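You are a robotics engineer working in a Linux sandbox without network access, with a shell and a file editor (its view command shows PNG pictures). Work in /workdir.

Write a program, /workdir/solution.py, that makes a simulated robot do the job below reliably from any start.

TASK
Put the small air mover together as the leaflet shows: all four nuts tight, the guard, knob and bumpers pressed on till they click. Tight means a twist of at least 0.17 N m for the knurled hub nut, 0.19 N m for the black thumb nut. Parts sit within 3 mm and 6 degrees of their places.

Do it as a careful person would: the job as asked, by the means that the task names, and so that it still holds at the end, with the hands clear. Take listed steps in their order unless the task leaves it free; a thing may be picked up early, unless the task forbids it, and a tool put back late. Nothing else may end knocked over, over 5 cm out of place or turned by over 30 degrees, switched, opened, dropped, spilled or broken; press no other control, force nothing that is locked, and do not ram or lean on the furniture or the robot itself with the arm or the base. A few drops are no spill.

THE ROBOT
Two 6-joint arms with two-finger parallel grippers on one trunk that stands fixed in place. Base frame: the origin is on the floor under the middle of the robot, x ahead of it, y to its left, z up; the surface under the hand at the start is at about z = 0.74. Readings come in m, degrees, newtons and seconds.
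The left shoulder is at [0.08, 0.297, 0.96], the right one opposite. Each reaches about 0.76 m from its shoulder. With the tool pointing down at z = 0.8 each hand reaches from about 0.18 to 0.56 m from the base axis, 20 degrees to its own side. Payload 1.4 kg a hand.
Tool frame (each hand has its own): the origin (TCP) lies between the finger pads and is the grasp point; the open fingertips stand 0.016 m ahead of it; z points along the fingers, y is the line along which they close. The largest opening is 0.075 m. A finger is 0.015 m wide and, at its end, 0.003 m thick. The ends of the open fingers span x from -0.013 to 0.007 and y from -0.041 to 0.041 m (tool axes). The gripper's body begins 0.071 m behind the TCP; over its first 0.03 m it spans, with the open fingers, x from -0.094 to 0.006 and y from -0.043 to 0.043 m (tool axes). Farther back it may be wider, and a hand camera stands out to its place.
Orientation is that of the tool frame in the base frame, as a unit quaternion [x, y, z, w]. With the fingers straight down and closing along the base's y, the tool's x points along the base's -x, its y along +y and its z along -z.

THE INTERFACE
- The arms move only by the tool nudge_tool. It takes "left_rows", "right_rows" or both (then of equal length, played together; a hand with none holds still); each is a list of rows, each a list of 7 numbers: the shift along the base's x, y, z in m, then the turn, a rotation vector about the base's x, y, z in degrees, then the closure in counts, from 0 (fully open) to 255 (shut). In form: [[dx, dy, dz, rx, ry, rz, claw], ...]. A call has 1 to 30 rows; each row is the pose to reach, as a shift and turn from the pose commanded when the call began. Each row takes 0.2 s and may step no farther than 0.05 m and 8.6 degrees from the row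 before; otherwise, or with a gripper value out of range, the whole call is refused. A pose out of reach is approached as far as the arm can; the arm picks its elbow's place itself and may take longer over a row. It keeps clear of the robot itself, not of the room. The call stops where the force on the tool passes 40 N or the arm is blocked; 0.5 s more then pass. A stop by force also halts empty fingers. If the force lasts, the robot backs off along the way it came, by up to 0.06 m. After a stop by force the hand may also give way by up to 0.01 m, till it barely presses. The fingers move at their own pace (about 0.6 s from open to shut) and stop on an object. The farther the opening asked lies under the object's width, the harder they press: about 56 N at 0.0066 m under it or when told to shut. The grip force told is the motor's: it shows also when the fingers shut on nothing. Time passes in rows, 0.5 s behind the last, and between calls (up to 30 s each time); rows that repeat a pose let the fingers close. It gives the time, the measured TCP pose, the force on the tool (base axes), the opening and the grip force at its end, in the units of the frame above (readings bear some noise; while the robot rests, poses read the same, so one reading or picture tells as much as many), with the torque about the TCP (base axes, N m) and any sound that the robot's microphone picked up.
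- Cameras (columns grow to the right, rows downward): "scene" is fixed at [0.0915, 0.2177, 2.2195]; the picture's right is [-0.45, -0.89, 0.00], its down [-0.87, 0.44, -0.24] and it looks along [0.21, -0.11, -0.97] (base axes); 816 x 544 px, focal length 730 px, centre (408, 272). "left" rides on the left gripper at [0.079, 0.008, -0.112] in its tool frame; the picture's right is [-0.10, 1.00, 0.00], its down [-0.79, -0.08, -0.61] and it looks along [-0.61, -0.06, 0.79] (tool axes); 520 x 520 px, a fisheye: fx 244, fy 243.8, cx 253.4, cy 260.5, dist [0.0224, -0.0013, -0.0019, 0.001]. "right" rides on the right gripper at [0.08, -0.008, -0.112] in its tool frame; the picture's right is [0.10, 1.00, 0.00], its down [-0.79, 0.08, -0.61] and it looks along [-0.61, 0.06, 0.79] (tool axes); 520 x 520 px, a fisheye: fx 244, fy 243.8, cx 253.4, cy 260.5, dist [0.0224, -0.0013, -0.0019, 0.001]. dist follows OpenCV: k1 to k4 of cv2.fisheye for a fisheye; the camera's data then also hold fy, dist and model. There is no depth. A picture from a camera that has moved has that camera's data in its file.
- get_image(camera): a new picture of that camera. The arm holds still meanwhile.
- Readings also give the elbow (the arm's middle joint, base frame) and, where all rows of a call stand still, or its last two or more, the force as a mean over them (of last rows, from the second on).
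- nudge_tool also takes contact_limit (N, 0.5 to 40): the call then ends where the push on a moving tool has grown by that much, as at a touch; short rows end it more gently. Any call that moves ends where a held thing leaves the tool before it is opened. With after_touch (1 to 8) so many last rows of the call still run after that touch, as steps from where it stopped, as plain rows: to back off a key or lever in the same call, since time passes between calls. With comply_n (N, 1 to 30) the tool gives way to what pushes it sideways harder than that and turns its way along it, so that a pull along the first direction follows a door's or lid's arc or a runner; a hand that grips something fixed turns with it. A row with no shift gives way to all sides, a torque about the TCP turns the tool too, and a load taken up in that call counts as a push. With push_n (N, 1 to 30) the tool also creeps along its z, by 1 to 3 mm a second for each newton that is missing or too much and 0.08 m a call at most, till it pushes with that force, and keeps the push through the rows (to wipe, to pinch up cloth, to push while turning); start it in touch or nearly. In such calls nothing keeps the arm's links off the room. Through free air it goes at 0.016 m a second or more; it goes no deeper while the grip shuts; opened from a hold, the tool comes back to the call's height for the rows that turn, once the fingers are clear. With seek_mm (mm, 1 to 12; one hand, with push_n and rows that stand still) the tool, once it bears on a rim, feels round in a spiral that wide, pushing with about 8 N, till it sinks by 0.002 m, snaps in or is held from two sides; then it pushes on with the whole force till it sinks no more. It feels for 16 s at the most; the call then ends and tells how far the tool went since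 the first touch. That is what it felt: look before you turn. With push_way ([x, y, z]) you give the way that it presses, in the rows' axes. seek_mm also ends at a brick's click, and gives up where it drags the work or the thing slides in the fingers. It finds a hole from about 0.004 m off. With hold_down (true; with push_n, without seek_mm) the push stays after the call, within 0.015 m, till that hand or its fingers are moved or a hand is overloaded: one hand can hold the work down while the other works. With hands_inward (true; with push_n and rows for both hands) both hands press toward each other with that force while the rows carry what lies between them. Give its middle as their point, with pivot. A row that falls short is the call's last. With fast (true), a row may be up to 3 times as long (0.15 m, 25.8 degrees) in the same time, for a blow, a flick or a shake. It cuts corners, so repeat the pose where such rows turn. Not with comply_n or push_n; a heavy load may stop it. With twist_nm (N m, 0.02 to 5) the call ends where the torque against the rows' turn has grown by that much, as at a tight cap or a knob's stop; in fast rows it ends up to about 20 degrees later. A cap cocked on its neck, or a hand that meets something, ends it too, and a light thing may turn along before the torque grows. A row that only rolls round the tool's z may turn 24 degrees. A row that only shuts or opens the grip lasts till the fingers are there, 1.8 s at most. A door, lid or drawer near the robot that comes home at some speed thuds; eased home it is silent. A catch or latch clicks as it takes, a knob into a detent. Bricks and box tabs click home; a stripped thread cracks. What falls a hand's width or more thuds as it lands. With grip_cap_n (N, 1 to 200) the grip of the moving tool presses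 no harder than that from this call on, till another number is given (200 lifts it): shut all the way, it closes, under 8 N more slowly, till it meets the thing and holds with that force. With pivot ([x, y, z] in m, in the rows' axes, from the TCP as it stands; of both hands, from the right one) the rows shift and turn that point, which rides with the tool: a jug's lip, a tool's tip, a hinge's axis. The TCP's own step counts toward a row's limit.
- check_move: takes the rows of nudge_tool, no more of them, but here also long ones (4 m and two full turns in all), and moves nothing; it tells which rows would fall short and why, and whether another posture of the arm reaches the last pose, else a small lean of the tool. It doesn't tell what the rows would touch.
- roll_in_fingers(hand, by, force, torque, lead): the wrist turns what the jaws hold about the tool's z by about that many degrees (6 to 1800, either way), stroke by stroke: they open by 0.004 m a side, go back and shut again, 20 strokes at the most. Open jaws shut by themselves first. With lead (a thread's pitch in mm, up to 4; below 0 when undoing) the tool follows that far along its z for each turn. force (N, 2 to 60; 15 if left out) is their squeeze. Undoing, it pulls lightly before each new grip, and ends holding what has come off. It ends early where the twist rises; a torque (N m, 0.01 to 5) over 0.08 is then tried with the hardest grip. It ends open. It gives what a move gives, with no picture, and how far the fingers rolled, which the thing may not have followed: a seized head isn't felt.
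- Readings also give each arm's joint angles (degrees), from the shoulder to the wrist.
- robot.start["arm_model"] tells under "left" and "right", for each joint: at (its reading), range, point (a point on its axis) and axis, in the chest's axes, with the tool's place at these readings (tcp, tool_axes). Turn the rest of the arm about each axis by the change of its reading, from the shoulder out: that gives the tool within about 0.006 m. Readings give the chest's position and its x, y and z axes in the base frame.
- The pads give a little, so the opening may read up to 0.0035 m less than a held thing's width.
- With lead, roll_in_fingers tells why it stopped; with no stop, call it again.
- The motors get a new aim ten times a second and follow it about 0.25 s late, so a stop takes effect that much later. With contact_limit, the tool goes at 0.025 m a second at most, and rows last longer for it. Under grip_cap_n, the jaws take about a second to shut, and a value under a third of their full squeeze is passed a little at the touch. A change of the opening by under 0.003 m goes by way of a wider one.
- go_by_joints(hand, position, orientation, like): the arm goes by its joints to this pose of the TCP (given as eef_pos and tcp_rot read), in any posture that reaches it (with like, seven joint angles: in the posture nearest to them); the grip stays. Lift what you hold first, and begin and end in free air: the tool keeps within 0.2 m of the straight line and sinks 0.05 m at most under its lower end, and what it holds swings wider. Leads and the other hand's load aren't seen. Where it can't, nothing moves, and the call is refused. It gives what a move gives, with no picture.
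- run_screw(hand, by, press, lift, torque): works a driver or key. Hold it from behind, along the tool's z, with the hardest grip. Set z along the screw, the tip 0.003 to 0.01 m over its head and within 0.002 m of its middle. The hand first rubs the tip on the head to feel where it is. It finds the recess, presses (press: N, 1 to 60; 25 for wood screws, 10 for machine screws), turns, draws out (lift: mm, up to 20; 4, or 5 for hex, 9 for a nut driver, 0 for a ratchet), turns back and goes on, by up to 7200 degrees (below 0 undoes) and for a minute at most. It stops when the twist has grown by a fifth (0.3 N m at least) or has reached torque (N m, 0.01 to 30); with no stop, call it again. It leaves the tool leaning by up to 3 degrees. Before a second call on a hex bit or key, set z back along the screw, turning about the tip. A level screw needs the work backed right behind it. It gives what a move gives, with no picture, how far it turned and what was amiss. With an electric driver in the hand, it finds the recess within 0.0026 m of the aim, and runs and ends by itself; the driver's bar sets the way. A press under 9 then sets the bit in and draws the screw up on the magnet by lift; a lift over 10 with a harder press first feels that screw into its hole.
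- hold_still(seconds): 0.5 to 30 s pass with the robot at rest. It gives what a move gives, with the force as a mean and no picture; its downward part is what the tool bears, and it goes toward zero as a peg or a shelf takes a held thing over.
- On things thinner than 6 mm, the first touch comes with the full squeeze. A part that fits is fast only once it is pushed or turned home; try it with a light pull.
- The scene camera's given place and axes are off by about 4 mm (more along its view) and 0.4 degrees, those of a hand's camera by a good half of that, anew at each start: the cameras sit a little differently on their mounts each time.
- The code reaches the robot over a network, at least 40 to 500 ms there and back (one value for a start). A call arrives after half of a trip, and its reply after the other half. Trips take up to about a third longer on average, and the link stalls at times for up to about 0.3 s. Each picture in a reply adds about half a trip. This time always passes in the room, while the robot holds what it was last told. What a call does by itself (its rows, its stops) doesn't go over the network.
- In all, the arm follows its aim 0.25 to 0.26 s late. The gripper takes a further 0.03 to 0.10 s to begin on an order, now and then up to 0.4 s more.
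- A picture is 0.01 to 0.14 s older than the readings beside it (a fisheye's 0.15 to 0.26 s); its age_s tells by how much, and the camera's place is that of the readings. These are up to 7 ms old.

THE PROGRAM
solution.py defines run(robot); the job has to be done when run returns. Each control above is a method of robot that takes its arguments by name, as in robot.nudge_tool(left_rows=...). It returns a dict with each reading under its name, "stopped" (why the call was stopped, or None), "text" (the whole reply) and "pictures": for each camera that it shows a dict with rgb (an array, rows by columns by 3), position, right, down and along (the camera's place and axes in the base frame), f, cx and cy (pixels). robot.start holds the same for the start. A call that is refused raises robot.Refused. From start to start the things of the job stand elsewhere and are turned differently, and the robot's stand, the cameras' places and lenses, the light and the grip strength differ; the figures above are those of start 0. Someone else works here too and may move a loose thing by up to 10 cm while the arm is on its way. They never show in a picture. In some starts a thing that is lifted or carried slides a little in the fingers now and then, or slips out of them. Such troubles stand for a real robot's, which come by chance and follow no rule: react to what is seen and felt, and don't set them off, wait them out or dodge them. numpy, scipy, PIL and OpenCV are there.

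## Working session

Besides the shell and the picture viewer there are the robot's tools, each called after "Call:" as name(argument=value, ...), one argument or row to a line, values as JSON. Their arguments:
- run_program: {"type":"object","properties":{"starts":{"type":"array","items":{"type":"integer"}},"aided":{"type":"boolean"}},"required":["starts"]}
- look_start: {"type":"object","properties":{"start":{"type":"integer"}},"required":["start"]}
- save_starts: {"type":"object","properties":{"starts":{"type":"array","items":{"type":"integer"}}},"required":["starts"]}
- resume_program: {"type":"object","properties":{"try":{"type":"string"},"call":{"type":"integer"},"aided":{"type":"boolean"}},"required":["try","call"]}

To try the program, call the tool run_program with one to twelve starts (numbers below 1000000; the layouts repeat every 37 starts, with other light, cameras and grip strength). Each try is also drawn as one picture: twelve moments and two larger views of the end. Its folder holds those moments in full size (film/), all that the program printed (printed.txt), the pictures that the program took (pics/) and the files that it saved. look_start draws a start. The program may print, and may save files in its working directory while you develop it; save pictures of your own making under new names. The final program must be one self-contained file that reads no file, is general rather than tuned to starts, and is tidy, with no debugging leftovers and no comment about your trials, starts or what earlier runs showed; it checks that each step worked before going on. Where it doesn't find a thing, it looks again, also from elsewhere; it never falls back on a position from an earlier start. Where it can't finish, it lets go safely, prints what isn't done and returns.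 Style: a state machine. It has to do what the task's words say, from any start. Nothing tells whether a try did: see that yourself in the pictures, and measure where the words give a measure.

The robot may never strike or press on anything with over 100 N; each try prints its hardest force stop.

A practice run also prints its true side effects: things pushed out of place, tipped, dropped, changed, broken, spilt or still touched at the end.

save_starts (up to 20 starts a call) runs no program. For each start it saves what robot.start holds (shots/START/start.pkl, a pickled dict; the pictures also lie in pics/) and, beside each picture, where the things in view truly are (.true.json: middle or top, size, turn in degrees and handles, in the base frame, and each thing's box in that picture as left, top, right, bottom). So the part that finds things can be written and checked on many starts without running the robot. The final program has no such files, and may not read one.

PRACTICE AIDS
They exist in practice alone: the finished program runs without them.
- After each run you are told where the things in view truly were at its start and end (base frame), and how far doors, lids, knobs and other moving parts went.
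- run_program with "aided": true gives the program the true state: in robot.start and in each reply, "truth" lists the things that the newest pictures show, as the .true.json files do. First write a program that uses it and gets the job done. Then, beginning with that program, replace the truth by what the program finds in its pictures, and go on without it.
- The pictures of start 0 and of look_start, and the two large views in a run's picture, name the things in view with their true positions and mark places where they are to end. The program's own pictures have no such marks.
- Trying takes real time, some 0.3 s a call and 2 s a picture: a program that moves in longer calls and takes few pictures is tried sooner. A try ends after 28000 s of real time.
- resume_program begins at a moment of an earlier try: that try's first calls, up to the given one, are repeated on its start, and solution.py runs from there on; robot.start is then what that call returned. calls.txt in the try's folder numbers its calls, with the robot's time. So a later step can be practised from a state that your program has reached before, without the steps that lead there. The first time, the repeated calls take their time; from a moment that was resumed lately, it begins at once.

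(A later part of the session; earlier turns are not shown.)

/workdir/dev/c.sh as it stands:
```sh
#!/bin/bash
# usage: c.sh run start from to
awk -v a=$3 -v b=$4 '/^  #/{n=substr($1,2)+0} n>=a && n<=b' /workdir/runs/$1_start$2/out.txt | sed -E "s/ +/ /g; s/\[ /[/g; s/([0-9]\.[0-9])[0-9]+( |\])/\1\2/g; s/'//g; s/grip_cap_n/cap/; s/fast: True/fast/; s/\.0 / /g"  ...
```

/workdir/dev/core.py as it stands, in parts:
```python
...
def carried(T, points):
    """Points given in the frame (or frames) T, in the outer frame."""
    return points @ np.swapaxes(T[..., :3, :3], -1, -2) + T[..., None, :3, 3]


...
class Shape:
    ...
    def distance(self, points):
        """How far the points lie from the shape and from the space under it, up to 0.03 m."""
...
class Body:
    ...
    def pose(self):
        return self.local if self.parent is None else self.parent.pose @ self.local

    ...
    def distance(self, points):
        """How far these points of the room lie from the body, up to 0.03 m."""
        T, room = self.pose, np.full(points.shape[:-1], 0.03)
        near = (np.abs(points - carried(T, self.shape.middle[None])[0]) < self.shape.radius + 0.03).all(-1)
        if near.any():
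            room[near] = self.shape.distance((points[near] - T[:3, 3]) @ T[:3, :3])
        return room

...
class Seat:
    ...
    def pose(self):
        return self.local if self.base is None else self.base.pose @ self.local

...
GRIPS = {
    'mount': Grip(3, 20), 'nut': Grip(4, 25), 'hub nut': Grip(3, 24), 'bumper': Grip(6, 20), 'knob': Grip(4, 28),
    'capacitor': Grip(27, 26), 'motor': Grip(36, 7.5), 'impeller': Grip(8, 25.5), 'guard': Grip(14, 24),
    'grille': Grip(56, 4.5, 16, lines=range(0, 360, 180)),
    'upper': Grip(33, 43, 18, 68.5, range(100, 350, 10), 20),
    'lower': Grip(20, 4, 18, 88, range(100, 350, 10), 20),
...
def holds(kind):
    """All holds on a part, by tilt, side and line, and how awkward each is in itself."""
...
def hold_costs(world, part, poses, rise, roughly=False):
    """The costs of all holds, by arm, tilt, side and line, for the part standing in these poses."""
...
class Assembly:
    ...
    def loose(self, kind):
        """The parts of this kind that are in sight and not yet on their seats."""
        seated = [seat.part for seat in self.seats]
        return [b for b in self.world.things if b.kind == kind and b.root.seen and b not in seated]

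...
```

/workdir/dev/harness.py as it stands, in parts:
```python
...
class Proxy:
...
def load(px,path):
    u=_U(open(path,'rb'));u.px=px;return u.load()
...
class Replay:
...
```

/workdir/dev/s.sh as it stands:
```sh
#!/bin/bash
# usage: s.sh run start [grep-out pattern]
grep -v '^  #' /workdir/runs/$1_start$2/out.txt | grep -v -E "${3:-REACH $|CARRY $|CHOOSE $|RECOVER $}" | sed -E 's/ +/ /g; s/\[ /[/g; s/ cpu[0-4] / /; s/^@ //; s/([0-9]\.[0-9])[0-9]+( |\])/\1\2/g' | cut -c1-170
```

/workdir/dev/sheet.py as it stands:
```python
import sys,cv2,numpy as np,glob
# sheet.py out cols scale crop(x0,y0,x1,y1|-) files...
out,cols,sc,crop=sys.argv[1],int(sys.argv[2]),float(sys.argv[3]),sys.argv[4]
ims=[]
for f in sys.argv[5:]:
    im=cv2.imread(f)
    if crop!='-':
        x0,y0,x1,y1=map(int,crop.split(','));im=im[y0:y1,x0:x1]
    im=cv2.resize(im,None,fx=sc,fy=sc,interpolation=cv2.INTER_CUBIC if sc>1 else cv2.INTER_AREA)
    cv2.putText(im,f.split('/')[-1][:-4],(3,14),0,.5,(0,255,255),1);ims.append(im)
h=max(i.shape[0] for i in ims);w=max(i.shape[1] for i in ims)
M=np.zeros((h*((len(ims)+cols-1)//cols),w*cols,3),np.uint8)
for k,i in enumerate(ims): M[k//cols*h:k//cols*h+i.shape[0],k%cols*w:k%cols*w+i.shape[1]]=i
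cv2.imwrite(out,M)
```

```bash
cd /workdir; cat src/c_vision.py src/d_arm.py
```

```text
# ---------------------------------------------------------------- pictures

class Picture:
    """A fisheye picture, with its colours taken relative to the table top."""

    def __init__(self, data):
        self.focal = np.array([data['f'], data['fy']])
        self.centre = np.array([data['cx'], data['cy']])
        self.bend = np.r_[np.array(data['dist'])[::-1], 1]
        u, _, v = np.linalg.svd(np.array([data['right'], data['down'], data['along']]).T)
        self.told = frame(u @ v, data['position'])
        self.rgb = data['rgb'].astype(np.float32)
        height, width = self.rgb.shape[:2]
        self.valid = cv2.circle(np.zeros((height, width), np.uint8), (width // 2, height // 2), 275, 1, -1)
        self.valid[:3] = self.valid[-3:] = self.valid[:, :3] = self.valid[:, -3:] = 0
        self.pose, self.colour, self.mask = None, None, None

    def project(self, points):
        local = (points - self.pose[:3, 3]) @ self.pose[:3, :3]
        r = norm(local[..., :2]) + 1e-12
        angle = np.arctan2(r, local[..., 2])
        return self.centre + self.focal * local[..., :2] * (angle * np.polyval(self.bend, angle ** 2) / r)[..., None]

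    def rays(self, pixels):
        flat = (pixels - self.centre) / self.focal
        angle = r = norm(flat) + 1e-12
        for _ in range(4):
            angle = r / np.polyval(self.bend, angle ** 2)
        return np.c_[flat * (np.sin(angle) / r)[:, None], np.cos(angle)] @ self.pose[:3, :3].T

    def sample(self, image, pixels):
        grid = pixels.astype(np.float32).reshape(len(pixels), -1, 2)
        values = cv2.remap(image, grid, None, cv2.INTER_LINEAR)
        return values.reshape(pixels.shape[:-1] + image.shape[2:])

    def cast(self, bodies, rays):
        """For each ray the depth, the index of the body met (-1: the table) and its colour."""
        eye = self.pose[:3, 3]
        depth = np.minimum((TABLE - eye[2]) / np.minimum(rays[:, 2], -1e-3), FAR - 1)
        who, colour = np.full(len(rays), -1), np.ones((len(rays), 3))
        for k, body in enumerate(bodies):
            T = body.pose
            origin, local = (eye - T[:3, 3]) @ T[:3, :3], rays @ T[:3, :3]
            to_middle = body.shape.middle - origin
            near = np.flatnonzero(to_middle @ to_middle - np.maximum(local @ to_middle, 0) ** 2 < body.shape.radius ** 2)
            if len(near):
                t, paint = body.shape.cast(origin[None], local[near])
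                first = t < depth[near]
                depth[near[first]], who[near[first]], colour[near[first]] = t[first], k, paint[first]
        return depth, who, colour

    def uncovered(self, bodies):
        """A quarter-size mask of the pixels that none of these bodies covers."""
        key = [id(b) for b in bodies]
        if self.mask is None or self.mask[0] != key:
            mask = self.valid[::4, ::4].copy()
            mask[rows, columns] = self.cast(bodies, self.rays(np.c_[columns, rows] * 4))[1] < 0
            self.mask = key, cv2.erode(mask, np.ones((3, 3)))
        return self.mask[1]

    def balance(self, bodies, fallback):
        """Finds the table's colour among the pixels that should show bare table, and returns it."""
        pixels = np.argwhere(self.valid[::8, ::8])[:, ::-1] * 8
        rays = self.rays(pixels)
        depth, who, _ = self.cast(bodies, rays)
        x, y, _ = (self.pose[:3, 3] + rays * depth[:, None]).T
        seen = self.rgb[pixels[:, 1], pixels[:, 0]][(who < 0) & (x > 0.36) & (x < 0.68) & (np.abs(y) < 0.55)]
        grey = fallback
        if len(seen) > 60:
            logs = np.log(seen + 4)
            marks = np.c_[(logs - logs.mean(1, keepdims=True)) / 0.03, logs.mean(1) / 0.25]
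            alike = norm(marks[::4, None] - marks) < 1
            grey = np.median(seen[alike[alike.sum(1).argmax()]], 0)
        self.colour = (self.rgb / grey).astype(np.float32)
        return grey

    def edges(self, body, bodies):
        """The body's edge points that should show, their pixels and normals, and the colour step across them."""
        T, eye = body.pose, self.pose[:3, 3]
        points, tangents = body.shape.edges((eye - T[:3, 3]) @ T[:3, :3])
        points, tangents = carried(T, points), tangents @ T[:3, :3].T
        pixels = self.project(points)
        keep = self.sample(self.valid, pixels) > 0
        points, tangents, pixels = points[keep], tangents[keep], pixels[keep]
        along = (self.project(points + 1e-4 * tangents) - pixels) / 1e-4
        normals = along[:, ::-1] * [-1, 1] / (norm(along)[:, None] + 1e-12)
        probes = np.vstack([pixels + k * normals for k in (0.15, -0.15, 1, -1)])
        depth, _, colour = self.cast(bodies, self.rays(probes))
        depth, colour, distance = depth.reshape(4, -1), colour.reshape(4, -1, 3), norm(points - eye)
        step = colour[2] - colour[3]
        keep = ((depth[:2].min(0) > distance - 4 * MM) & (depth[:2].max(0) > distance - 0.8 * MM)
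                & (np.abs(step).max(1) > 0.15) & (np.abs(step - colour[0] + colour[1]).max(1) < 0.05)
                & (norm(along) * distance / self.focal[0] > 0.25))
        return points[keep], pixels[keep], normals[keep], step[keep]

    def peaks(self, pixels, normals, step, reach, shiny=False):
        """Where along each normal the picture has a colour step like the expected one, and how clearly."""
        offsets = np.arange(-reach - 1, reach + 1.01, 0.5)
        wanted = step - 0.8 * step.mean(1, keepdims=True)
        line = pixels[:, None] + offsets[:, None] * normals[:, None]
        beside = normals[:, None, ::-1] * [0.8, -0.8]
        colours = sum(self.sample(self.colour, line + k * beside) for k in (-1, 0, 1)) / 3
        slope = np.einsum('nsc,nc->ns', colours[:, 2:] - colours[:, :-2], wanted) / (step * wanted).sum(1)[:, None]
        either_way = shiny & (np.ptp(step, axis=1) < 0.2)
        slope = np.where(either_way[:, None], np.abs(slope), slope) * self.sample(self.valid, line[:, 1:-1])
        left, middle, right = slope[:, :-2], slope[:, 1:-1], slope[:, 2:]
        top = (middle >= left) & (middle > right) & (middle > 0.05)
        where = offsets[2:-2] + top * 0.25 * (left - right) / np.where(top, left - 2 * middle + right, -1)
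        return where, top * np.minimum(middle / 0.2, 1)

    def slopes(self, points, pixels, normals, origin):
        """How far the pixels move along their normals for a shift and a turn (about the origin) of the points."""
        g = np.stack([((self.project(points + 1e-5 * e) - pixels) * normals).sum(1) / 1e-5 for e in np.eye(3)], 1)
        return np.c_[g, np.cross(points - origin, g)]


def matched(where, strength, expected, blur):
    """The peak that each edge point most likely belongs to, and the trust in that."""
    weight = strength * np.exp(-0.5 * ((where - expected[:, None]) / blur) ** 2)
    total = weight.sum(1)
    return (weight * where).sum(1) / (total + 1e-9), total / (total + 0.15)


# ---------------------------------------------------------------- what is believed about the world

def spread(shift, turns):
    """A covariance from the deviations of a shift (mm) and a turn (degrees)."""
    return np.diag(np.r_[np.broadcast_to(shift, 3) * MM, np.broadcast_to(turns, 3) * DEG] ** 2)


class Body:
    """A part, a camera or the fingers: placed relative to a parent (or the room), with six error states."""

    def __init__(self, kind, shape, parent, local):
        self.kind, self.shape, self.parent, self.local = kind, shape, parent, local
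        self.slot, self.seen = None, False
        self.match, self.shown = 0.0, 0

    @property
    def pose(self):
        return self.local if self.parent is None else self.parent.pose @ self.local

    @property
    def place(self):
        return self.pose[:3, 3]

    @property
    def root(self):
        """The thing on the table, or in a hand, that this one sits on."""
        return self.parent.root if isinstance(self.parent, Body) else self

    def distance(self, points):
        """How far these points of the room lie from the body, up to 0.03 m."""
        T, room = self.pose, np.full(points.shape[:-1], 0.03)
        near = (np.abs(points - carried(T, self.shape.middle[None])[0]) < self.shape.radius + 0.03).all(-1)
        if near.any():
            room[near] = self.shape.distance((points[near] - T[:3, 3]) @ T[:3, :3])
        return room

    def model_error(self, eye):
        """What a fit cannot tell, as the model is not exact: above all, how far away a small thing is."""
        depth = np.r_[self.place - eye, 0, 0, 0] * 0.25 * MM / self.shape.radius
        return spread(0.25, 0.2) + np.outer(depth, depth)

    def sensitivity(self):
        return np.eye(6) if self.parent is None else both(self.parent.pose[:3, :3])

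    def correct(self, step):
        self.local = nudged(self.local, step)


class Belief:
    """A Kalman filter over the error states of the arms and all bodies, updated by fitting edges."""

    WIDE = ((16, (8, 6, 4, 3)), (8, (3, 2, 1.5)), (4, (1.5, 1, 0.8)), (3, (0.8, 0.8)))
    NARROW = ((7, (3, 2, 1.5)), (3, (1.2, 0.8, 0.8)))

    def __init__(self):
        self.nodes, self.P = [], np.zeros((0, 0))

    def add(self, node, covariance):
        n, k = len(self.P), len(covariance)
        node.slot = slice(n, n + k)
        self.P = np.pad(self.P, (0, k))
        self.P[node.slot, node.slot] = covariance
        self.nodes.append(node)
        return node

    def reset(self, body, parent, pose, covariance):
        body.parent, body.local = parent, pose if parent is None else inverse(parent.pose) @ pose
        self.P[body.slot] = self.P[:, body.slot] = 0
        self.P[body.slot, body.slot] = covariance

    def saved(self):
        return self.P.copy(), [dict(vars(node)) for node in self.nodes]

    def restore(self, saved):
        self.P = saved[0].copy()
        for node, values in zip(self.nodes, saved[1]):
            vars(node).update(values)

    def loosen(self, body, covariance):
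        self.P[body.slot, body.slot] += covariance

    def motion(self, node, point):
        """How the node shifts at that point, and turns, with each error state."""
        H = np.zeros((6, len(self.P)))
        while node is not None:
            H[:, node.slot] += lever(point - node.pose[:3, 3]) @ node.sensitivity()
            node = node.parent
        return H

    def correct(self, step):
        for node in self.nodes:
            if step[node.slot].any():
                node.correct(step[node.slot])

    def fit(self, picture, camera, subjects, bodies, schedule, hopeless=0.0, start=None):
        """Moves all estimates so that the subjects' edges meet the picture's; all bodies may hide them."""
        done, P = np.zeros(len(self.P)) if start is None else start, self.P
        self.correct(done)
        for reach, blurs in schedule:
            picture.pose = camera.pose
            terms = []
            for body in subjects:
                points, pixels, normals, step = picture.edges(body, bodies)
                body.shown = len(points) if len(points) >= 6 else 0
                if body.shown:
                    terms.append((body, picture.slopes(points, pixels, normals, body.place),
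                                  *picture.peaks(pixels, normals, step, reach, body.shape.shiny)))
            if not terms:
                break
            eye = self.motion(camera, camera.place)
            H = np.vstack([self.motion(b, b.place) - lever(b.place - camera.place) @ eye for b, *_ in terms])
            S = H @ self.P @ H.T + linalg.block_diag(*[b.model_error(camera.place) for b, *_ in terms])
            here = H @ done
            move, information, pull = np.zeros(len(H)), np.zeros_like(S), np.zeros(len(H))
            for blur in np.repeat(blurs, 3):
                for k, (body, J, where, strength) in enumerate(terms):
                    own = slice(6 * k, 6 * k + 6)
                    found, trust = matched(where, strength, J @ move[own], blur)
                    weighted = J.T * trust / (2 * blur * blur)
                    information[own, own], pull[own], body.match = weighted @ J, weighted @ found, trust.mean()
                gain = inverse(np.eye(len(S)) + information @ S)
                force = gain @ (pull + information @ here)
                move = S @ force - here
            total = self.P @ H.T @ force
            self.correct(total - done)
            done, P = total, self.P - self.P @ H.T @ gain @ information @ H @ self.P
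            if joint_match(subjects)[0] < hopeless:
                break
        picture.pose = camera.pose
        self.P = (P + P.T) / 2


def joint_match(bodies):
    """The share of these bodies' edge points that the last fit found, and their number."""
    shown = sum(b.shown for b in bodies)
    return sum(b.match * b.shown for b in bodies) / max(shown, 1), shown


# ---------------------------------------------------------------- the arms

class Trouble(Exception):
    """A step did not work out; the message says how."""


class Arm:
    """One arm: its readings, the correction from them to the true pose, and its moves.

    Error states: six joint offsets, three sags, a shift of the whole arm, and a drift that changes as it moves.
    """

    DRIFT = spread(0.9, 0.22)
    LAG = np.array([0.0, 0.25, 0.08, 0.48, 0.42, 0.5]) * DEG
    OPENING = 0.075

    def __init__(self, robot, belief, name):
        self.robot, self.belief, self.name = robot, belief, name
        self.side = 1 if name == 'left' else -1
        self.root = np.array([0.06, 0.3 * self.side, 0.96])
        self.parent, self.slot, self.held, self.reply = None, None, None, robot.start
        self.errors = np.zeros(18)
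        self.read = self.aim = self.told_pose()
        self.lead = np.zeros(6)
        self.pose, self.claw, self.clicks, self.grey = self.read, 0, 0, np.full(3, 150.0)
        mixing = np.eye(18)
        mixing[9:12, :6] = -self.jacobian()[:3]
        sizes = np.r_[np.array([0.6, 0.9, 0.9, 3, 2, 1.5, 0.7, 0.7, 0.7]) * DEG, [6 * MM] * 3]
        belief.add(self, mixing @ np.diag(np.r_[sizes ** 2, np.diag(self.DRIFT)]) @ mixing.T)
        self.mount = inverse(self.read) @ Picture(robot.start['pictures'][name]).told
        self.camera = belief.add(Body('camera', None, self, self.mount), spread(2.2, 0.3))
        self.fingers = belief.add(Body('fingers', None, self, np.eye(4)), spread(0.1, 0.05))

    def told(self, key):
        return np.array(self.reply[f'{self.name}_{key}'])

    def told_pose(self):
        return frame(Rotation.from_quat(self.told('tcp_rot')).as_matrix(), self.told('eef_pos'))

    @property
    def gap(self):
        return float(self.told('finger_gap'))

    @property
    def aimed_gap(self):
        return self.OPENING * (1 - self.claw / 255)

    @property
    def gripping(self):
        """Whether something keeps the jaws from shutting as far as they were told to."""
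        return self.gap > self.aimed_gap + 0.002

    @staticmethod
    def sag(q):
        """How the three sags enter the joints."""
        M = np.zeros(q.shape + (3,))
        total = np.cumsum(q[..., 1:4], -1)
        M[..., 1, 0], M[..., 2, 1], M[..., 3, 2] = np.moveaxis(np.sin(total), -1, 0)
        return M

    def offsets(self, q):
        return self.errors[:6] + self.sag(q) @ self.errors[6:9]

    def true_at(self, q):
        T = tool_at(self.root, q + self.offsets(q))
        return frame(turn(self.errors[15:]) @ T[..., :3, :3], T[..., :3, 3] + self.errors[9:12] + self.errors[12:15])

    def joints(self, pose):
        """The joint readings at which the tool truly has this pose."""
        T = frame(turn(-self.errors[15:]) @ pose[..., :3, :3], pose[..., :3, 3] - self.errors[9:12] - self.errors[12:15])
        q = joints_for(self.root, T)
        return q - self.offsets(q - self.offsets(q))

    def reading_for(self, pose):
        return tool_at(self.root, self.joints(pose))

    def jacobian(self):
        q = joints_for(self.root, self.read)
        q = q + self.offsets(q)
        return difference(tool_at(self.root, q + 1e-5 * np.eye(6)), tool_at(self.root, q)).T / 1e-5

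    def sensitivity(self):
        J = self.jacobian()
        return np.hstack([J, J @ self.sag(joints_for(self.root, self.read)), np.eye(6, 3), np.eye(6)])

    def correct(self, step):
        self.errors = self.errors + step
        self.pose = self.true_at(joints_for(self.root, self.read))

    def update(self, read):
        """Takes a new reading; the farther the arm went, the less is known of its drift."""
        step = difference(read, self.read)
        kept = np.exp(-(norm(step[:3]) + 0.15 * norm(step[3:])) / 0.12)
        drift = slice(self.slot.start + 12, self.slot.stop)
        self.belief.P[drift] *= kept
        self.belief.P[:, drift] *= kept
        self.belief.P[drift, drift] += (1 - kept ** 2) * self.DRIFT
        self.read = read
        self.correct(np.r_[np.zeros(12), (kept - 1) * self.errors[12:]])

    def call(self, control, **arguments):
        self.reply = getattr(self.robot, control)(**arguments)
        self.update(self.told_pose())
        self.clicks += 'snap' in self.reply['text'] or 'click' in self.reply['text']
        return self.reply

    def picture(self):
        picture = Picture(self.robot.get_image(camera=self.name)['pictures'][self.name])
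        self.update(picture.told @ inverse(self.mount))
        self.fingers.shape = gripper_shape(self.gap)
        picture.pose = self.camera.pose
        return picture

    def play(self, aims, rest=0, **options):
        """Runs through these readings, one a row. Returns why it was stopped, if it was.

        Each joint is commanded ahead by as much as its friction holds it back.
        """
        aims = list(aims) + [aims[-1]] * rest
        for first in range(0, len(aims), 30):
            part = aims[first:first + 30]
            q, leads = joints_for(self.root, np.array([self.aim] + part)), [self.lead]
            for step in np.diff(q, axis=0):
                leads.append(np.clip(leads[-1] + 4 * step, -self.LAG, self.LAG))
            commands = tool_at(self.root, q + leads)
            rows = np.c_[difference(commands[1:], commands[0]) / np.repeat([1, DEG], 3), np.full(len(part), self.claw)]
            stopped = self.call('nudge_tool', **{f'{self.name}_rows': rows.tolist()}, **options)['stopped']
            if stopped:
                self.aim, self.lead = self.read, np.zeros(6)
                return stopped
            self.aim, self.lead = part[-1], leads[-1]
        return None

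    def rebase(self, share=1.0):
        """In free air: takes the reading for what the command stands for, so that the next move makes up the rest."""
        self.aim = nudged(self.aim, share * difference(self.read, self.aim))

    def ease(self):
        """In touch: takes the push off the hand."""
        self.play(self.paced([self.read], 0.01))

    def paced(self, aims, speed):
        """Rows along these readings, at most so many metres a row, eased at both ends."""
        aims = [self.aim] + list(aims)
        steps = np.array([difference(b, a) for a, b in zip(aims, aims[1:])])
        rows = np.maximum(norm(steps[:, :3]) / speed, norm(steps[:, 3:]) / min(6.5 * DEG, 4 * speed)) + 1e-6
        ends = np.r_[0, np.cumsum(rows)]
        count = int(np.ceil(ends[-1]))
        pace = np.ones(1) if ends[-1] < 0.5 else np.r_[0.5, np.ones(count - 1), 0.5]
        marks = np.interp(np.cumsum(pace) / pace.sum() * ends[-1], ends, np.arange(len(aims)))
        index = np.minimum(marks.astype(int), len(steps) - 1)
        return [nudged(aims[k], steps[k] * (mark - k)) for k, mark in zip(index, marks)]

    def move(self, *poses, speed=0.03, rest=0, **options):
        """Goes through these true poses in straight lines."""
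        return self.play(self.paced([self.reading_for(p) for p in poses], speed), rest, **options)

    def shift(self, offset, speed=0.02, rest=0, **options):
        return self.play(self.paced([shifted(self.aim, offset)], speed), rest, **options)

    def steer(self, *poses, speed=0.008):
        """A move from free air that is to end exactly."""
        self.rebase()
        return self.move(*poses, speed=speed, rest=1)

    def open_to(self, gap):
        self.claw = int(np.clip(round(255 * (1 - gap / self.OPENING)), 0, 255))

    def grip(self, gap, **options):
        self.open_to(gap)
        self.play([self.aim], **options)

    def post(self, swing, reach, height, tilt, heading):
        """A pose over the table; a hand that holds something keeps its tilt."""
        x, y = self.root[:2] + polar(reach, swing * self.side)
        tilt = np.arccos(min(-self.pose[2, 2], 1)) if self.held else tilt * DEG
        return frame(pointing((swing + heading) * self.side * DEG, tilt), [x, y, height])

    def outline(self):
        """Points on the hand and on what it holds, in the tool's frame."""
        points = gripper_points(max(self.gap, self.aimed_gap))
        if self.held is None:
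            return points
        own = self.held.shape.points
        return np.r_[points, carried(self.held.local, own[::1 + len(own) // 300])]
```

```bash
cd /workdir/dev; cat > ins.py <<'E'
import sys,glob,re,os,collections
import numpy as np
rows=[]
for run in sys.argv[1:]:
  for d in sorted(glob.glob(f'/workdir/runs/{run}_start*')):
    L=open(d+'/out.txt').read().split('\n')
    calls={}
    for l in L:
        m=re.match(r'\s+#(\d+) t\d+ ([lr]) (\d+)r \[(.*?)\].*-> \[(.*?)\] F\[(.*?)\]',l)
        if m: calls[int(m[1])]=(m[2],np.array(m[4].split(),float),np.array(m[5].split(),float),np.array(m[6].split(),float))
    S=[re.match(r'@ (\d+)-(\d+) \S+ \S+ (.*?) ([A-Z]+)( BAD)? ?(.*)',l) for l in L];S=[m for m in S if m]
    for i,m in enumerate(S[:-1]):
        if m[4]!='INSERT' or int(m[2])-int(m[1])<2: continue
        a=int(m[1]);ok=S[i+1][4]=='RELEASE'
        prev=[n for n in calls if n<=a][-2:]
        last=calls[prev[1]][2]-calls[prev[0]][2]
        dn=calls[a+1][2]-calls[prev[1]][2]
        first=S[i-2][4] in('CARRY','FEEL')
        rows.append((m[3],first,ok,last,dn,calls[a+1][3]-calls[prev[1]][3],calls[a+1][1],calls[a+1][3],d[-11:],a))
for kind in sorted({r[0] for r in rows}):
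    R=[r for r in rows if r[0]==kind and r[1]]
    for name,sel in(('down',[r for r in R if r[3][2]<-3]),('flat',[r for r in R if r[3][2]>=-3])):
        print(kind,name,sum(r[2] for r in sel),'/',len(sel),end='   ')
    A=[r for r in rows if r[0]==kind]
    print('| Fz ok',np.percentile([r[7][2] for r in A if r[2]],[0,50,90,100]).round(1),'bad',np.percentile([r[7][2] for r in A if not r[2]] or [0],[0,10,50,100]).round(1))
E
python ins.py 017 018 | cut -c1-220
```

```text
bumper down 24 / 34   bumper flat 17 / 32   | Fz ok [ 0.3  2.6 11.9 15.4] bad [ 0.   1.8  3.2 19.4]
capacitor down 14 / 14   capacitor flat 8 / 8   | Fz ok [0.8 1.6 2.1 2.6] bad [0. 0. 0. 0.]
grille down 14 / 22   grille flat 3 / 16   | Fz ok [0.  2.  2.6 2.8] bad [ 0.6  1.6  2.7 17. ]
guard down 8 / 8   guard flat 4 / 4   | Fz ok [1.5 3.9 5.  5.5] bad [0. 0. 0. 0.]
hub nut down 6 / 9   hub nut flat 9 / 16   | Fz ok [ 0.7  5.  10.6 12.1] bad [ 5.2  6.9  9.9 14.7]
impeller down 16 / 16   impeller flat 5 / 6   | Fz ok [-0.2  1.7  2.1  2.2] bad [12.8 12.9 13.2 13.7]
knob down 9 / 10   knob flat 12 / 12   | Fz ok [0.7 2.  5.9 9.4] bad [15.1 15.1 15.1 15.1]
motor down 14 / 14   motor flat 8 / 9   | Fz ok [-2.5 -1.6  0.7  1.4] bad [11.2 11.6 13.1 13.7]
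mount down 34 / 42   mount flat 21 / 29   | Fz ok [0.3 1.9 3.2 8.8] bad [ 2.   5.4 10.2 14.9]
nut down 20 / 22   nut flat 28 / 33   | Fz ok [ 0.1  3.   6.3 14.6] bad [ 0.7  1.6  7.4 14.1]
upper down 11 / 11   upper flat 7 / 8   | Fz ok [-1.6 -0.5  0.1  1. ] bad [-0.5  1.   6.8 14.2]
```

```bash
cd /workdir/dev; ./s.sh 018 5 | grep -A40 -m1 "bumper CHOOSE" | head -24;  ./s.sh 018 6 | grep -A60 -m1 "bumper CHOOSE" | head -34; ./s.sh 018 13 | head -20
```

```text
629-629 t1198+0 bumper CHOOSE bumper r20 cost 3.8 from [0.2 0.0] to seat dyaw -89
631-635 t1204+6 bumper GRASP gap 18.6
636-639 t1214+4 bumper ALIGN miss [0.2 -0.5 13.2] skew [0.8 0. ] m0.78/18
639-644 t1218+8 bumper INSERT miss [0.2 -0.6 -1.7] skew [0.8 0. ] m0.78/18
644-648 t1225+4 bumper RELEASE miss [0.3 -0.1 0. ] skew [0.0 0. ] m0.80/23 TRUE [-252.5 189.7 0. ] yaw 79 tilt 0
648-648 t1230+0 bumper CHOOSE bumper l10 cost 2.7 from [0.3 0.5] to seat dyaw -90
651-655 t1238+5 bumper GRASP gap 18.5
656-659 t1248+4 bumper ALIGN miss [-0.6 -0.8 14.8] skew [0.3 0. ] m0.53/26
659-661 t1252+5 bumper INSERT miss [0.5 -1.7 -1.2] skew [0.4 0. ] m0.53/26
661-665 t1257+4 bumper RELEASE miss [0.2 -1.0 0. ] skew [0.1 0. ] m0.83/30 TRUE [-71.5 -14.3 92. ] yaw 72 tilt 0
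bumper, choose: no hand can take the part to its seat
bumper, choose: no hand can take the part to its seat
669-669 t1266+0 bumper CHOOSE BAD 
bumper, choose: no hand can take the part to its seat
673-673 t1273+0 bumper CHOOSE BAD 
bumper, choose: no hand can take the part to its seat
677-677 t1280+0 bumper CHOOSE BAD 
bumper, choose: no hand can take the part to its seat
681-681 t1286+0 bumper CHOOSE BAD 
bumper, choose: no hand can take the part to its seat
685-685 t1292+0 bumper CHOOSE BAD 
bumper, choose: no hand can take the part to its seat
689-689 t1299+0 bumper CHOOSE BAD 
bumper, choose: no hand can take the part to its seat
750-750 t1440+0 bumper CHOOSE bumper l30 cost 5.4 from [0.3 0.2] to seat dyaw -46
753-758 t1451+8 bumper GRASP gap 18.8
bumper, carry: the left arm was stopped on its way
758-759 t1459+3 bumper CARRY BAD 
763-763 t1466+0 bumper CHOOSE bumper l30 cost 5.5 from [0.4 0.3] to seat dyaw -46
765-769 t1472+5 bumper GRASP gap 18.7
770-775 t1482+6 bumper ALIGN miss [1.0 -0.4 16.2] skew [0.2 0. ] m0.75/21
775-784 t1488+14 bumper INSERT miss [1.5 0.7 13.4] skew [1.7 0. ] m0.75/21
784-787 t1501+4 bumper ALIGN miss [-2.8 0.3 12.1] skew [0.2 0. ] m0.79/22
787-796 t1505+13 bumper INSERT miss [-1.5 1.9 10.0] skew [1.2 0. ] m0.79/22
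796-799 t1518+3 bumper ALIGN miss [0.4 -0.6 16.6] skew [0.1 0. ] m0.80/24
799-801 t1522+4 bumper INSERT miss [-2.2 0.2 1.3 ] skew [0.1 0. ] m0.80/24
801-805 t1526+4 bumper RELEASE miss [-1.7 -0.0 -0. ] skew [0.1 0. ] m0.86/22 TRUE [-73.2 103.2 0. ] yaw 50 tilt 180
805-805 t1530+0 bumper CHOOSE bumper l10 cost 2.7 from [0.4 0.4] to seat dyaw -46
807-812 t1536+6 bumper GRASP gap 18.9
813-818 t1546+7 cpu5 bumper ALIGN miss [-0.9 0.2 14.3] skew [0.1 0. ] m0.68/25
818-821 t1553+6 bumper INSERT miss [1.1 -0.5 -1.6] skew [0.1 0. ] m0.68/25
821-825 t1559+4 bumper RELEASE miss [0.7 -0.6 0. ] skew [0.2 0. ] m0.86/39 TRUE [-73.2 103.2 0. ] yaw 50 tilt 180
bumper, choose: no hand can take the part to its seat
bumper, choose: no hand can take the part to its seat
829-829 t1569+0 bumper CHOOSE BAD 
bumper, choose: no hand can take the part to its seat
833-833 t1576+0 bumper CHOOSE BAD 
bumper, choose: no hand can take the part to its seat
837-837 t1582+0 bumper CHOOSE BAD 
bumper, choose: no hand can take the part to its seat
841-841 t1590+0 bumper CHOOSE BAD 
bumper, choose: no hand can take the part to its seat
845-845 t1596+0 bumper CHOOSE BAD 
bumper, choose: no hand can take the part to its seat
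849-849 t1603+0 bumper CHOOSE BAD 
bumper, choose: no hand can take the part to its seat
853-853 t1610+0 bumper CHOOSE BAD 
bumper, choose: no hand can take the part to its seat
0-19 t0+51 cpu23 mount SURVEY unseen [] bounds [0.3 -0.5 0.7 0.3]
19-19 t51+0 mount ARRANGE mount l10 cost 4.4 from [0.4 0.0] to [0.4 0.0] dyaw -0
22-26 t62+6 mount GRASP gap 18.3
27-29 t70+3 mount ALIGN miss [0.3 0.4 8.1 ] skew [0.4 0. ] m0.69/38
29-30 t73+2 mount INSERT miss [-0.1 1.1 -2.1] skew [0.3 0. ] m0.69/38
30-34 t75+3 mount RELEASE miss [0. 0.9 -0. ] skew [0.0 0. ] m0.84/51 TRUE [-207.4 -77.2 0. ] yaw 138 tilt 0
34-34 t78+0 mount ARRANGE nut r52 cost 10.5 from [0.6 -0.0] to [0.4 0.0] dyaw 0
mount, grasp: the part is not between the fingers
37-39 t90+2 mount GRASP BAD gap 38.8
43-43 t97+0 mount ARRANGE nut r52 cost 10.7 from [0.6 -0.0] to [0.4 0.0] dyaw 0
mount, grasp: the part is not between the fingers
45-47 t101+2 mount GRASP BAD gap 39.0
51-51 t108+0 mount ARRANGE nut r52 cost 10.7 from [0.6 -0.0] to [0.4 0.0] dyaw 0
mount, grasp: the part is not between the fingers
53-55 t113+2 mount GRASP BAD gap 38.9
59-59 t120+0 mount ARRANGE nut r52 cost 10.8 from [0.6 -0.0] to [0.4 0.0] dyaw 0
mount, grasp: the part is not between the fingers
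61-63 t125+2 mount GRASP BAD gap 38.8
67-67 t132+0 mount ARRANGE nut r52 cost 10.9 from [0.6 -0.0] to [0.4 0.0] dyaw 0
mount, grasp: the part is not between the fingers
```

```bash
cd /workdir/dev; ./c.sh 018 13 34 47 200; ./c.sh 018 5 635 648 200; ./c.sh 018 5 659 665 200; python sheet.py ../v/a.png 3 0.6 - ../runs/018_start13/ov/037.jpg ../runs/018_start13/ov/039.jpg ../runs/018_start5/ov/648.jpg
```

```text
 #34 look l fin0.81/38 low0.66/315 kno0.76/42 mou0.84/51 bum0.79/27 bum0.84/23
@ 30-34 t75+3 cpu1 mount RELEASE miss [0. 0.9 -0. ] skew [0 0. ] m0.84/51 TRUE [-207.4 -77.2 0. ] yaw 138 tilt 0
@ 34-34 t78+0 cpu0 mount CHOOSE 
@ 34-34 t78+0 cpu2 mount ARRANGE nut r52 cost 10.5 from [0.6 -0.0] to [0.4 0.0] dyaw 0
 #35 t85 l 17r [-154.1 395.6 168.0] 70d c139 -> [267.6 484.7 965.4] F[1.4 1.3 1. ] Mz0 g34.2/0 
 #36 t90 r 22r [392 421.1 -182.8] 82d c122 -> [664.8 -41.1 783.4] F[1. 0.5 3. ] Mz-0 g38.8/0 
 #37 look r fin0.82/34 low0.58/88 nut0.78/36
@ 34-37 t78+12 cpu1 mount REACH 
 #38 t92 r 6r [-0 -1 -33.6] 2d c122 -> [663.8 -43.7 757.6] F[-11.6 -4.3 21.8] Mz-0.1 g38.8/0 
 #39 look r fin0.85/6
mount, grasp: the part is not between the fingers
@ 37-39 t90+2 cpu1 mount GRASP BAD gap 38.8
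 #40 t94 r 2r [-1.1 -3.3 12.3] 2d c122 -> [665.9 -44.3 761.7] F[-9.3 -3.9 1.6] Mz0 g38.8/0 
 #41 t95 r 1r [0. 0. 0.] 0d c79 {cap: 200} -> [665.4 -43.4 762.6] F[-0.9 0.8 2.2] Mz0 g51.9/0 
 #42 t97 r 6r [-0.1 -0 40.0] 0d c79 -> [663.2 -43.9 793.8] F[0.7 -0.5 -2.8] Mz0 g51.9/0 
 #43 look r fin0.84/33 low0.63/101 nut0.85/47
@ 39-43 t92+4 cpu1 mount RECOVER 
@ 43-43 t97+0 cpu0 mount CHOOSE 
@ 43-43 t97+0 cpu2 mount ARRANGE nut r52 cost 10.7 from [0.6 -0.0] to [0.4 0.0] dyaw 0
 #44 t101 r 6r [-0.3 7.3 -20.6] 3d c122 -> [663.9 -38.2 780.7] F[-0.3 -0.4 2.2] Mz-0 g39.0/0 
 #45 look r fin0.82/34 low0.69/84 nut0.77/21
@ 43-45 t97+4 cpu1 mount REACH 
 #46 t104 r 6r [-0.7 -0 -31.1] 0d c122 -> [661.7 -38.2 759.5] F[-11.1 -4.2 21.6] Mz-0.2 g39.0/0 
 #47 look r fin0.87/7 low0.51/44
mount, grasp: the part is not between the fingers
@ 45-47 t101+2 cpu0 mount GRASP BAD gap 39.0
 #635 t1210 r 4r [-0.6 -1.1 28.4 ] 0d c231 -> [253.8 46. 784.4] F[0.2 -0.4 -2.4] Mz0 g18.6/54 
@ 631-635 t1204+6 cpu1 bumper GRASP gap 18.6
 #636 t1214 r 18r [240.1 -74.1 100.8] 74d c231 -> [489.5 -28.8 886.6] F[5.3 3.4 0.6] Mz0 g18.6/54 
@ 635-636 t1210+4 cpu0 bumper CARRY 
 #637 look r fin0.85/38 low0.83/10 upp0.77/376 imp0.67/51 hub0.51/40 nut0.83/47 nut0.71/45 mot0.79/6 bum*0.71/19
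 #638 t1218 r 7r [0.5 0.1 -27.7] 5d c231 -> [490.6 -29.4 861.6] F[-5.6 -4.1 -0.2] Mz0 g18.6/54 
 #639 look r fin0.85/38 low0.83/12 upp0.69/363 imp0.60/66 hub0.42/40 nut0.82/50 nut0.71/47 bum*0.78/18
@ 636-639 t1214+4 cpu3 bumper ALIGN miss [0.2 -0.5 13.2] skew [0.8 0. ] m0.78/18
 #640 t1221 r 5r [-0.4 0.5 -12.1] 1d c231 -> [489.5 -29. 849.8] F[4.3 4.4 6.8] Mz0 g18.6/54 
 #641 t1222 r 3r [-0 -0 -3. ] 0d c231 -> [489.4 -29. 848.9] F[2.8 1.7 9.7] Mz0 g18.6/54 
 #642 t1223 r 3r [-0 -0 -3. ] 0d c231 -> [489.5 -28.9 848.5] F[-4. -3.1 10.5] Mz0 g18.6/54 
 #643 t1224 r 3r [-0 -0 -3. ] 0d c231 -> [489.2 -29. 847.8] F[-0.7 0.2 16.1] Mz0 g18.6/54 
 #644 t1225 r 3r [-0 -0 -3. ] 0d c231 -> [489.8 -29.4 846.3] F[-3.1 -2. 15.2] Mz0 g18.6/54 heard: snap
@ 639-644 t1218+8 cpu0 bumper INSERT miss [0.2 -0.6 -1.7] skew [0.8 0. ] m0.78/18
 #645 t1226 r 2r [-1.7 -1.9 13.2] 1d c231 -> [489.9 -28.2 848.9] F[-4.3 -2.5 -1.5] Mz0 g18.6/54 
 #646 t1228 r 1r [0. 0. 0.] 0d c139 {cap: 200} -> [489.9 -28.3 849. ] F[0.7 0. 0.5] Mz0 g33.6/0 
 #647 t1230 r 5r [-0.1 -0.1 31.0] 0d c139 -> [490.1 -28.4 877.5] F[0.6 0.5 -2.7] Mz0 g33.6/0 
 #648 look r fin0.85/38 low0.84/13 upp0.72/356 imp0.59/62 hub0.44/41 nut0.74/52 nut0.68/46 bum0.80/23
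@ 644-648 t1225+4 cpu1 bumper RELEASE miss [0.3 -0.1 0. ] skew [0 0. ] m0.80/23 TRUE [-252.5 189.7 0. ] yaw 79 tilt 0
@ 648-648 t1230+0 cpu1 bumper CHOOSE bumper l10 cost 2.7 from [0.3 0.5] to seat dyaw -90
 #659 look l fin0.72/37 low0.53/187 upp0.69/219 imp0.37/22 cap0.78/16 kno0.85/18 hub0.44/25 nut0.74/47 nut0.75/46 nut0.70/31 bum*0.53/26 bum0.84/15
@ 656-659 t1248+4 cpu4 bumper ALIGN miss [-0.6 -0.8 14.8] skew [0.3 0. ] m0.53/26
 #660 t1256 l 5r [0.7 0.8 -13.6 ] 0d c231 -> [412.8 74.8 858.4] F[-0.8 -0.6 1.9] Mz0 g18.5/54 
 #661 t1257 l 3r [-0 0 -3. ] 0d c231 -> [412.4 74.2 855.7] F[0.4 -0.7 3.7] Mz0 g18.5/54 heard: snap
@ 659-661 t1252+5 cpu0 bumper INSERT miss [0.5 -1.7 -1.2] skew [0.4 0. ] m0.53/26
 #662 t1258 l 1r [-1.9 -0 1.2] 1d c231 -> [412.5 73.9 855.9] F[-4.8 4.2 0.3] Mz0.1 g18.5/54 
 #663 t1259 l 1r [0. 0. 0.] 0d c139 {cap: 200} -> [412.3 74. 856.3] F[-0.9 0.6 0.8] Mz0 g34.7/0 
 #664 t1260 l 5r [0.6 -0.4 34.4] 0d c139 -> [413.6 73.7 885.6] F[1. -0.6 -1.6] Mz0 g34.7/0 
 #665 look l fin0.72/35 low0.52/183 upp0.71/237 imp0.35/46 cap0.80/30 kno0.85/18 hub0.32/38 nut0.74/46 nut0.72/47 nut0.84/47 bum0.83/30 bum0.84/6
@ 661-665 t1257+4 cpu1 bumper RELEASE miss [0.2 -1 0. ] skew [0.1 0. ] m0.83/30 TRUE [-71.5 -14.3 92. ] yaw 72 tilt 0
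bumper, choose: no hand can take the part to its seat
@ 665-665 t1260+0 cpu0 bumper CHOOSE 
```

View /workdir/v/a.png

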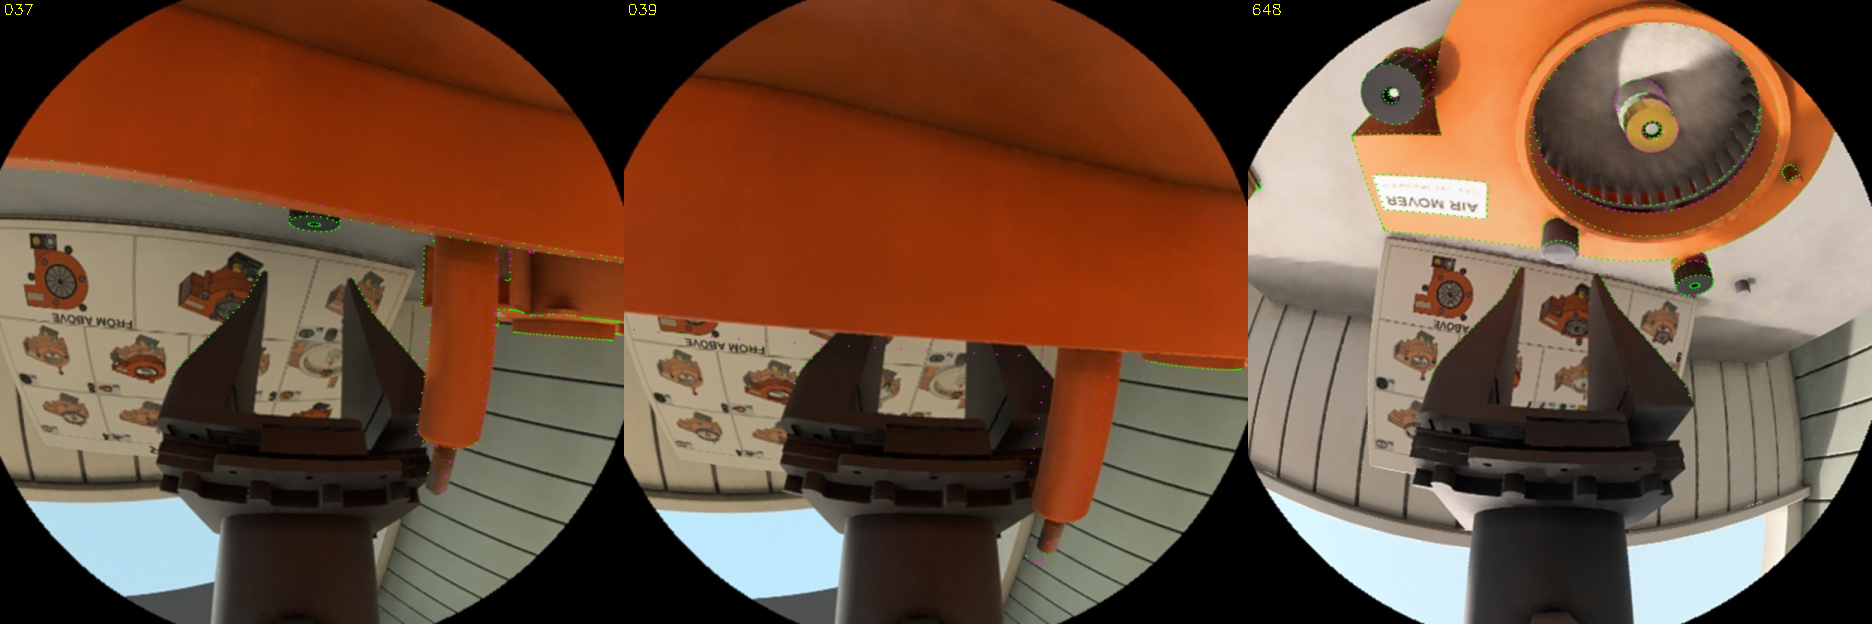

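```bash
cd /workdir/dev; ./c.sh 018 6 750 763 260; for s in 0 3; do n=$(grep -m1 -B3 "carry:" ../runs/018_start$s/out.txt | grep -o "#[0-9]*" | tail -1 | tr -d '#'); ./c.sh 018 $s $((n-2)) $((n+4)) 260; done; python sheet.py ../v/a.png 3 0.6 - ../runs/018_start6/ov/755.jpg ../runs/018_start6/ov/763.jpg ../runs/018_start6/ov/825.jpg
```

```text
 #750 look r fin0.36/38 low0.69/132 upp0.81/340 imp0.81/54 cap0.86/67 kno0.84/28 hub0.73/38 nut0.79/26 nut0.84/46 nut0.67/45 mot0.81/6
@ 625-750 t1187+252 cpu15 nut SCREW turned 2701 z -6.2 m0.6 TRUE [-35.6 -96 92. ] yaw 166 tilt 0
@ 750-750 t1440+0 cpu0 bumper CHOOSE bumper l30 cost 5.4 from [0.3 0.2] to seat dyaw -46
 #751 t1448 r 29r [-105.7 -399 79.0] 168d c122 -> [268.6 -475.7 960.7] F[3.1 -2.8 1.2] Mz0 g39.8/0 
 #752 t1451 l 12r [127 -195.5 -172.6] 54d c139 -> [391.8 280.9 797.3] F[0.3 -0.5 2. ] Mz0 g33.6/0 
 #753 look l fin0.85/38 low0.64/101 upp0.80/135 nut0.86/9 bum0.83/27
@ 750-753 t1440+11 cpu1 bumper REACH 
 #754 t1454 l 6r [-1.3 2.8 -34.3] 1d c139 -> [389.2 281.8 762.7] F[-1.7 0.8 2.9] Mz0 g33.6/0 
 #755 look l fin0.85/38 low0.73/75 upp0.72/64 bum0.86/30 bum0.71/29
 #756 t1456 l 2r [2 -3.6 1.1] 2d c139 -> [391.8 281.2 762.8] F[-3.8 0. 2.4] Mz0 g33.6/0 
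 #757 t1457 l 1r [0. 0. 0.] 0d c231 {cap: 200} -> [392. 281.5 762.8] F[0.5 -0.6 2.4] Mz0 g18.8/54 
 #758 t1459 l 4r [-1.1 0 26.7] 0d c231 -> [393.6 281.6 788.4] F[-0.2 -0.8 -4.9] Mz0 g18.8/54 
@ 753-758 t1451+8 cpu1 bumper GRASP gap 18.8
 #759 t1462 l 14r [141.3 -286.9 104.1] 15d c231 -> [534.4 -11.1 902.1] F[-5. 4. 0.2] Mz-0 g7.6/0 STOP stopped in row 14 (left hand): the held thing left the tool; the commanded pose is now the measured one heard: thud | stopped in row 14 (left hand): the held 
bumper, carry: the left arm was stopped on its way
@ 758-759 t1459+3 cpu0 bumper CARRY BAD 
 #760 t1463 l 1r [0. 0. 0.] 0d c231 -> [533.8 -10.9 903.2] F[-8.8 6.1 -2. ] Mz0 g7.6/0 
 #761 t1464 l 1r [0. 0. 0.] 0d c185 {cap: 200} -> [533.1 -11. 902.9] F[4.3 -2.9 2.1] Mz-0 g20.2/0 
 #762 t1466 l 6r [-1.4 1 37.4] 1d c185 -> [532.1 -9. 937.6] F[-1.4 0.6 -1.5] Mz0 g20.2/0 
 #763 look l fin0.82/38 low0.85/17 upp0.83/361 imp0.83/46 hub0.70/36 nut0.86/48 nut0.85/46
@ 759-763 t1462+4 cpu2 bumper RECOVER 
@ 763-763 t1466+0 cpu0 bumper CHOOSE bumper l30 cost 5.5 from [0.4 0.3] to seat dyaw -46
 #115 t213 r 1r [0. 0. 0.] 0d c255 {cap: 200} -> [364.4 -176.8 797.5] F[-4.7 -0.2 1.7] Mz-0 g7.6/56 
 #116 t214 r 4r [-1.5 -0.6 28.2] 0d c255 -> [362.7 -177.9 821.8] F[0.8 0.2 -6.6] Mz-0 g7.6/56 
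@ 112-116 t208+6 cpu1 motor GRASP gap 7.6
 #117 t217 r 12r [47.1 177.6 27.6] 3d c255 -> [404.1 -90.7 934.8] F[0.6 -0.9 2.1] Mz-0 g0.0/43 STOP stopped in row 8 (right hand): the held thing left the tool; the commanded pose is now the measured one stopped in row 8 (right hand): the held thing left the t
motor, carry: the right arm was stopped on its way
@ 116-117 t214+3 cpu0 motor CARRY BAD 
 #118 t218 r 1r [0. 0. 0.] 0d c255 -> [403.6 -94.5 933.6] F[5.2 2.6 0.9] Mz-0 g0.0/43 
 #119 t219 r 1r [0. 0. 0.] 0d c211 {cap: 200} -> [404.1 -93.8 934.1] F[-2.8 -1. -2.3] Mz-0 g13.1/0 
 #120 t220 r 6r [-1.4 -0.8 39.5] 0d c211 -> [403.6 -93.8 971.8] F[-0.8 -1. -2.3] Mz-0 g13.1/0 
 #121 look r fin0.82/38 low0.68/676 mou0.85/37 mou0.86/40 mou0.83/39 gri0.85/78
@ 117-121 t217+4 cpu1 motor RECOVER 
@ 121-121 t220+0 cpu0 motor CHOOSE motor r10 cost 0.3 from [0.3 -0.1] to seat dyaw -116
 #190 t337 r 1r [0. 0. 0.] 0d c212 {cap: 200} -> [429.7 -330.2 763. ] F[-4.5 0.7 2.8] Mz0 g25.0/56 
 #191 t339 r 4r [-1.3 0.1 28.6] 0d c212 -> [429.6 -330.5 788.2] F[-0.1 0.7 -2.6] Mz0 g16.4/0 
@ 186-191 t332+7 cpu1 impeller GRASP gap 16.4
 #192 t340 r 13r [-33.4 288.8 81.0] 39d c212 -> [428.8 -329.2 791.1] F[-0.3 0.7 1.9] Mz-0 g12.5/0 STOP stopped in row 2 (right hand): the held thing left the tool; the commanded pose is now the measured one stopped in row 2 (right hand): the held thing left th
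impeller, carry: the right arm was stopped on its way
@ 191-192 t339+1 cpu0 impeller CARRY BAD 
 #193 t341 r 1r [0. 0. 0.] 0d c212 -> [428.7 -329.2 791. ] F[-0.4 -0.1 1.5] Mz-0 g12.5/0 
 #194 t342 r 1r [0. 0. 0.] 0d c168 {cap: 200} -> [428.2 -329.2 789.9] F[-2.6 0. 0.2] Mz0 g25.5/0 
 #195 t344 r 6r [-0.9 0 41.8] 0d c168 -> [428.2 -329. 828.7] F[-0.3 -0.5 -2.2] Mz0 g25.5/0 
 #196 look r fin0.85/36 low0.74/418 imp0.80/208 mou0.76/13 mot0.68/37 gri0.86/29
@ 192-196 t340+4 cpu1 impeller RECOVER 
@ 196-196 t344+0 cpu0 impeller CHOOSE impeller r10 cost 0.8 from [0.4 -0.3] to seat dyaw 93
```

```bash
cd /workdir/dev; cat > nh.py <<'E'
import sys
from harness import *
folder,n=sys.argv[1],int(sys.argv[2])
os.chdir('/workdir/tmp')
px=Proxy(Replay(folder,n),n);A,state=load(px,f'/workdir/runs/{folder}/snap/{n:04d}.pkl')
W=A.world;seat=next(s for s in A.seats if not s.done);print(seat.kind,seat.pose[:3,3],state)
for b in W.things:
    if b.kind==seat.kind: print(b.kind,b.seen,b.place,b.parent and b.parent.kind)
for b in A.loose(seat.kind):
    take=C.hold_costs(W,b,b.pose,C.LIFT);put=C.hold_costs(W,b,seat.pose,seat.depth+C.LIFT)
    print('take',take.min((2,3)));print('put',put.min((2,3)))
    tools=seat.pose@C.holds(b.kind)[0][:,0]
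    for o in W.things:
        d=o.distance(C.carried(tools,C.GRIPS[b.kind].outline)).min(-1)
        if d.min()<.005: print(o.kind,(d.max(1)*1e3).round(1))
E
export OMP_NUM_THREADS=1 OPENBLAS_NUM_THREADS=1; python nh.py 018_start5 665 2>&1 | tail -22;  python nh.py 018_start6 825 2>&1 | tail -22
```

```text
bumper [ 0.36 -0.04  0.83] State.CHOOSE
bumper True [0.41 0.07 0.83] upper
bumper True [ 0.49 -0.02  0.83] upper
bumper True [0.8  0.11 0.74] None
take [[inf inf inf inf inf inf inf inf]
 [inf inf inf inf inf inf inf inf]]
put [[2.84 2.61 2.66 2.92 3.4  3.77 4.22 4.29]
 [5.77 2.41 2.03 2.3  2.61 2.94 3.32 3.77]]
lower [30. 30. 30. 30. 30. 30. 30. 30.]
upper [5.8 5.8 5.8 5.8 5.8 5.8 5.8 5.8]
nut [30. 30. 30. 30. 30. 30. 30. 30.]
bumper [30. 30. 30. 30. 30. 30. 30. 30.]
bumper [30. 30. 30. 30. 30. 30. 30. 30.]
grille [30. 30. 30. 30. 30. 30. 30. 30.]
bumper [ 0.46 -0.1   0.83] State.CHOOSE
bumper True [0.41 0.01 0.83] upper
bumper True [0.53 0.   0.83] upper
bumper True [0.8  0.1  0.74] None
take [[inf inf inf inf inf inf inf inf]
 [inf inf inf inf inf inf inf inf]]
put [[ inf  inf  inf 2.95 2.95 3.15 3.6   inf]
 [2.84 2.76 2.35 2.54 2.83 3.14 3.5  3.81]]
lower [30. 30. 30. 30. 30. 30. 30. 30.]
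upper [5.8 5.8 5.8 5.8 5.8 5.8 5.8 5.8]
nut [30. 30. 30. 30. 30. 30. 30. 30.]
bumper [30. 30. 30. 30. 30. 30. 30. 30.]
bumper [30. 30. 30. 30. 30. 30. 30. 30.]
grille [30. 30. 30. 30. 30. 30. 30. 30.]
```

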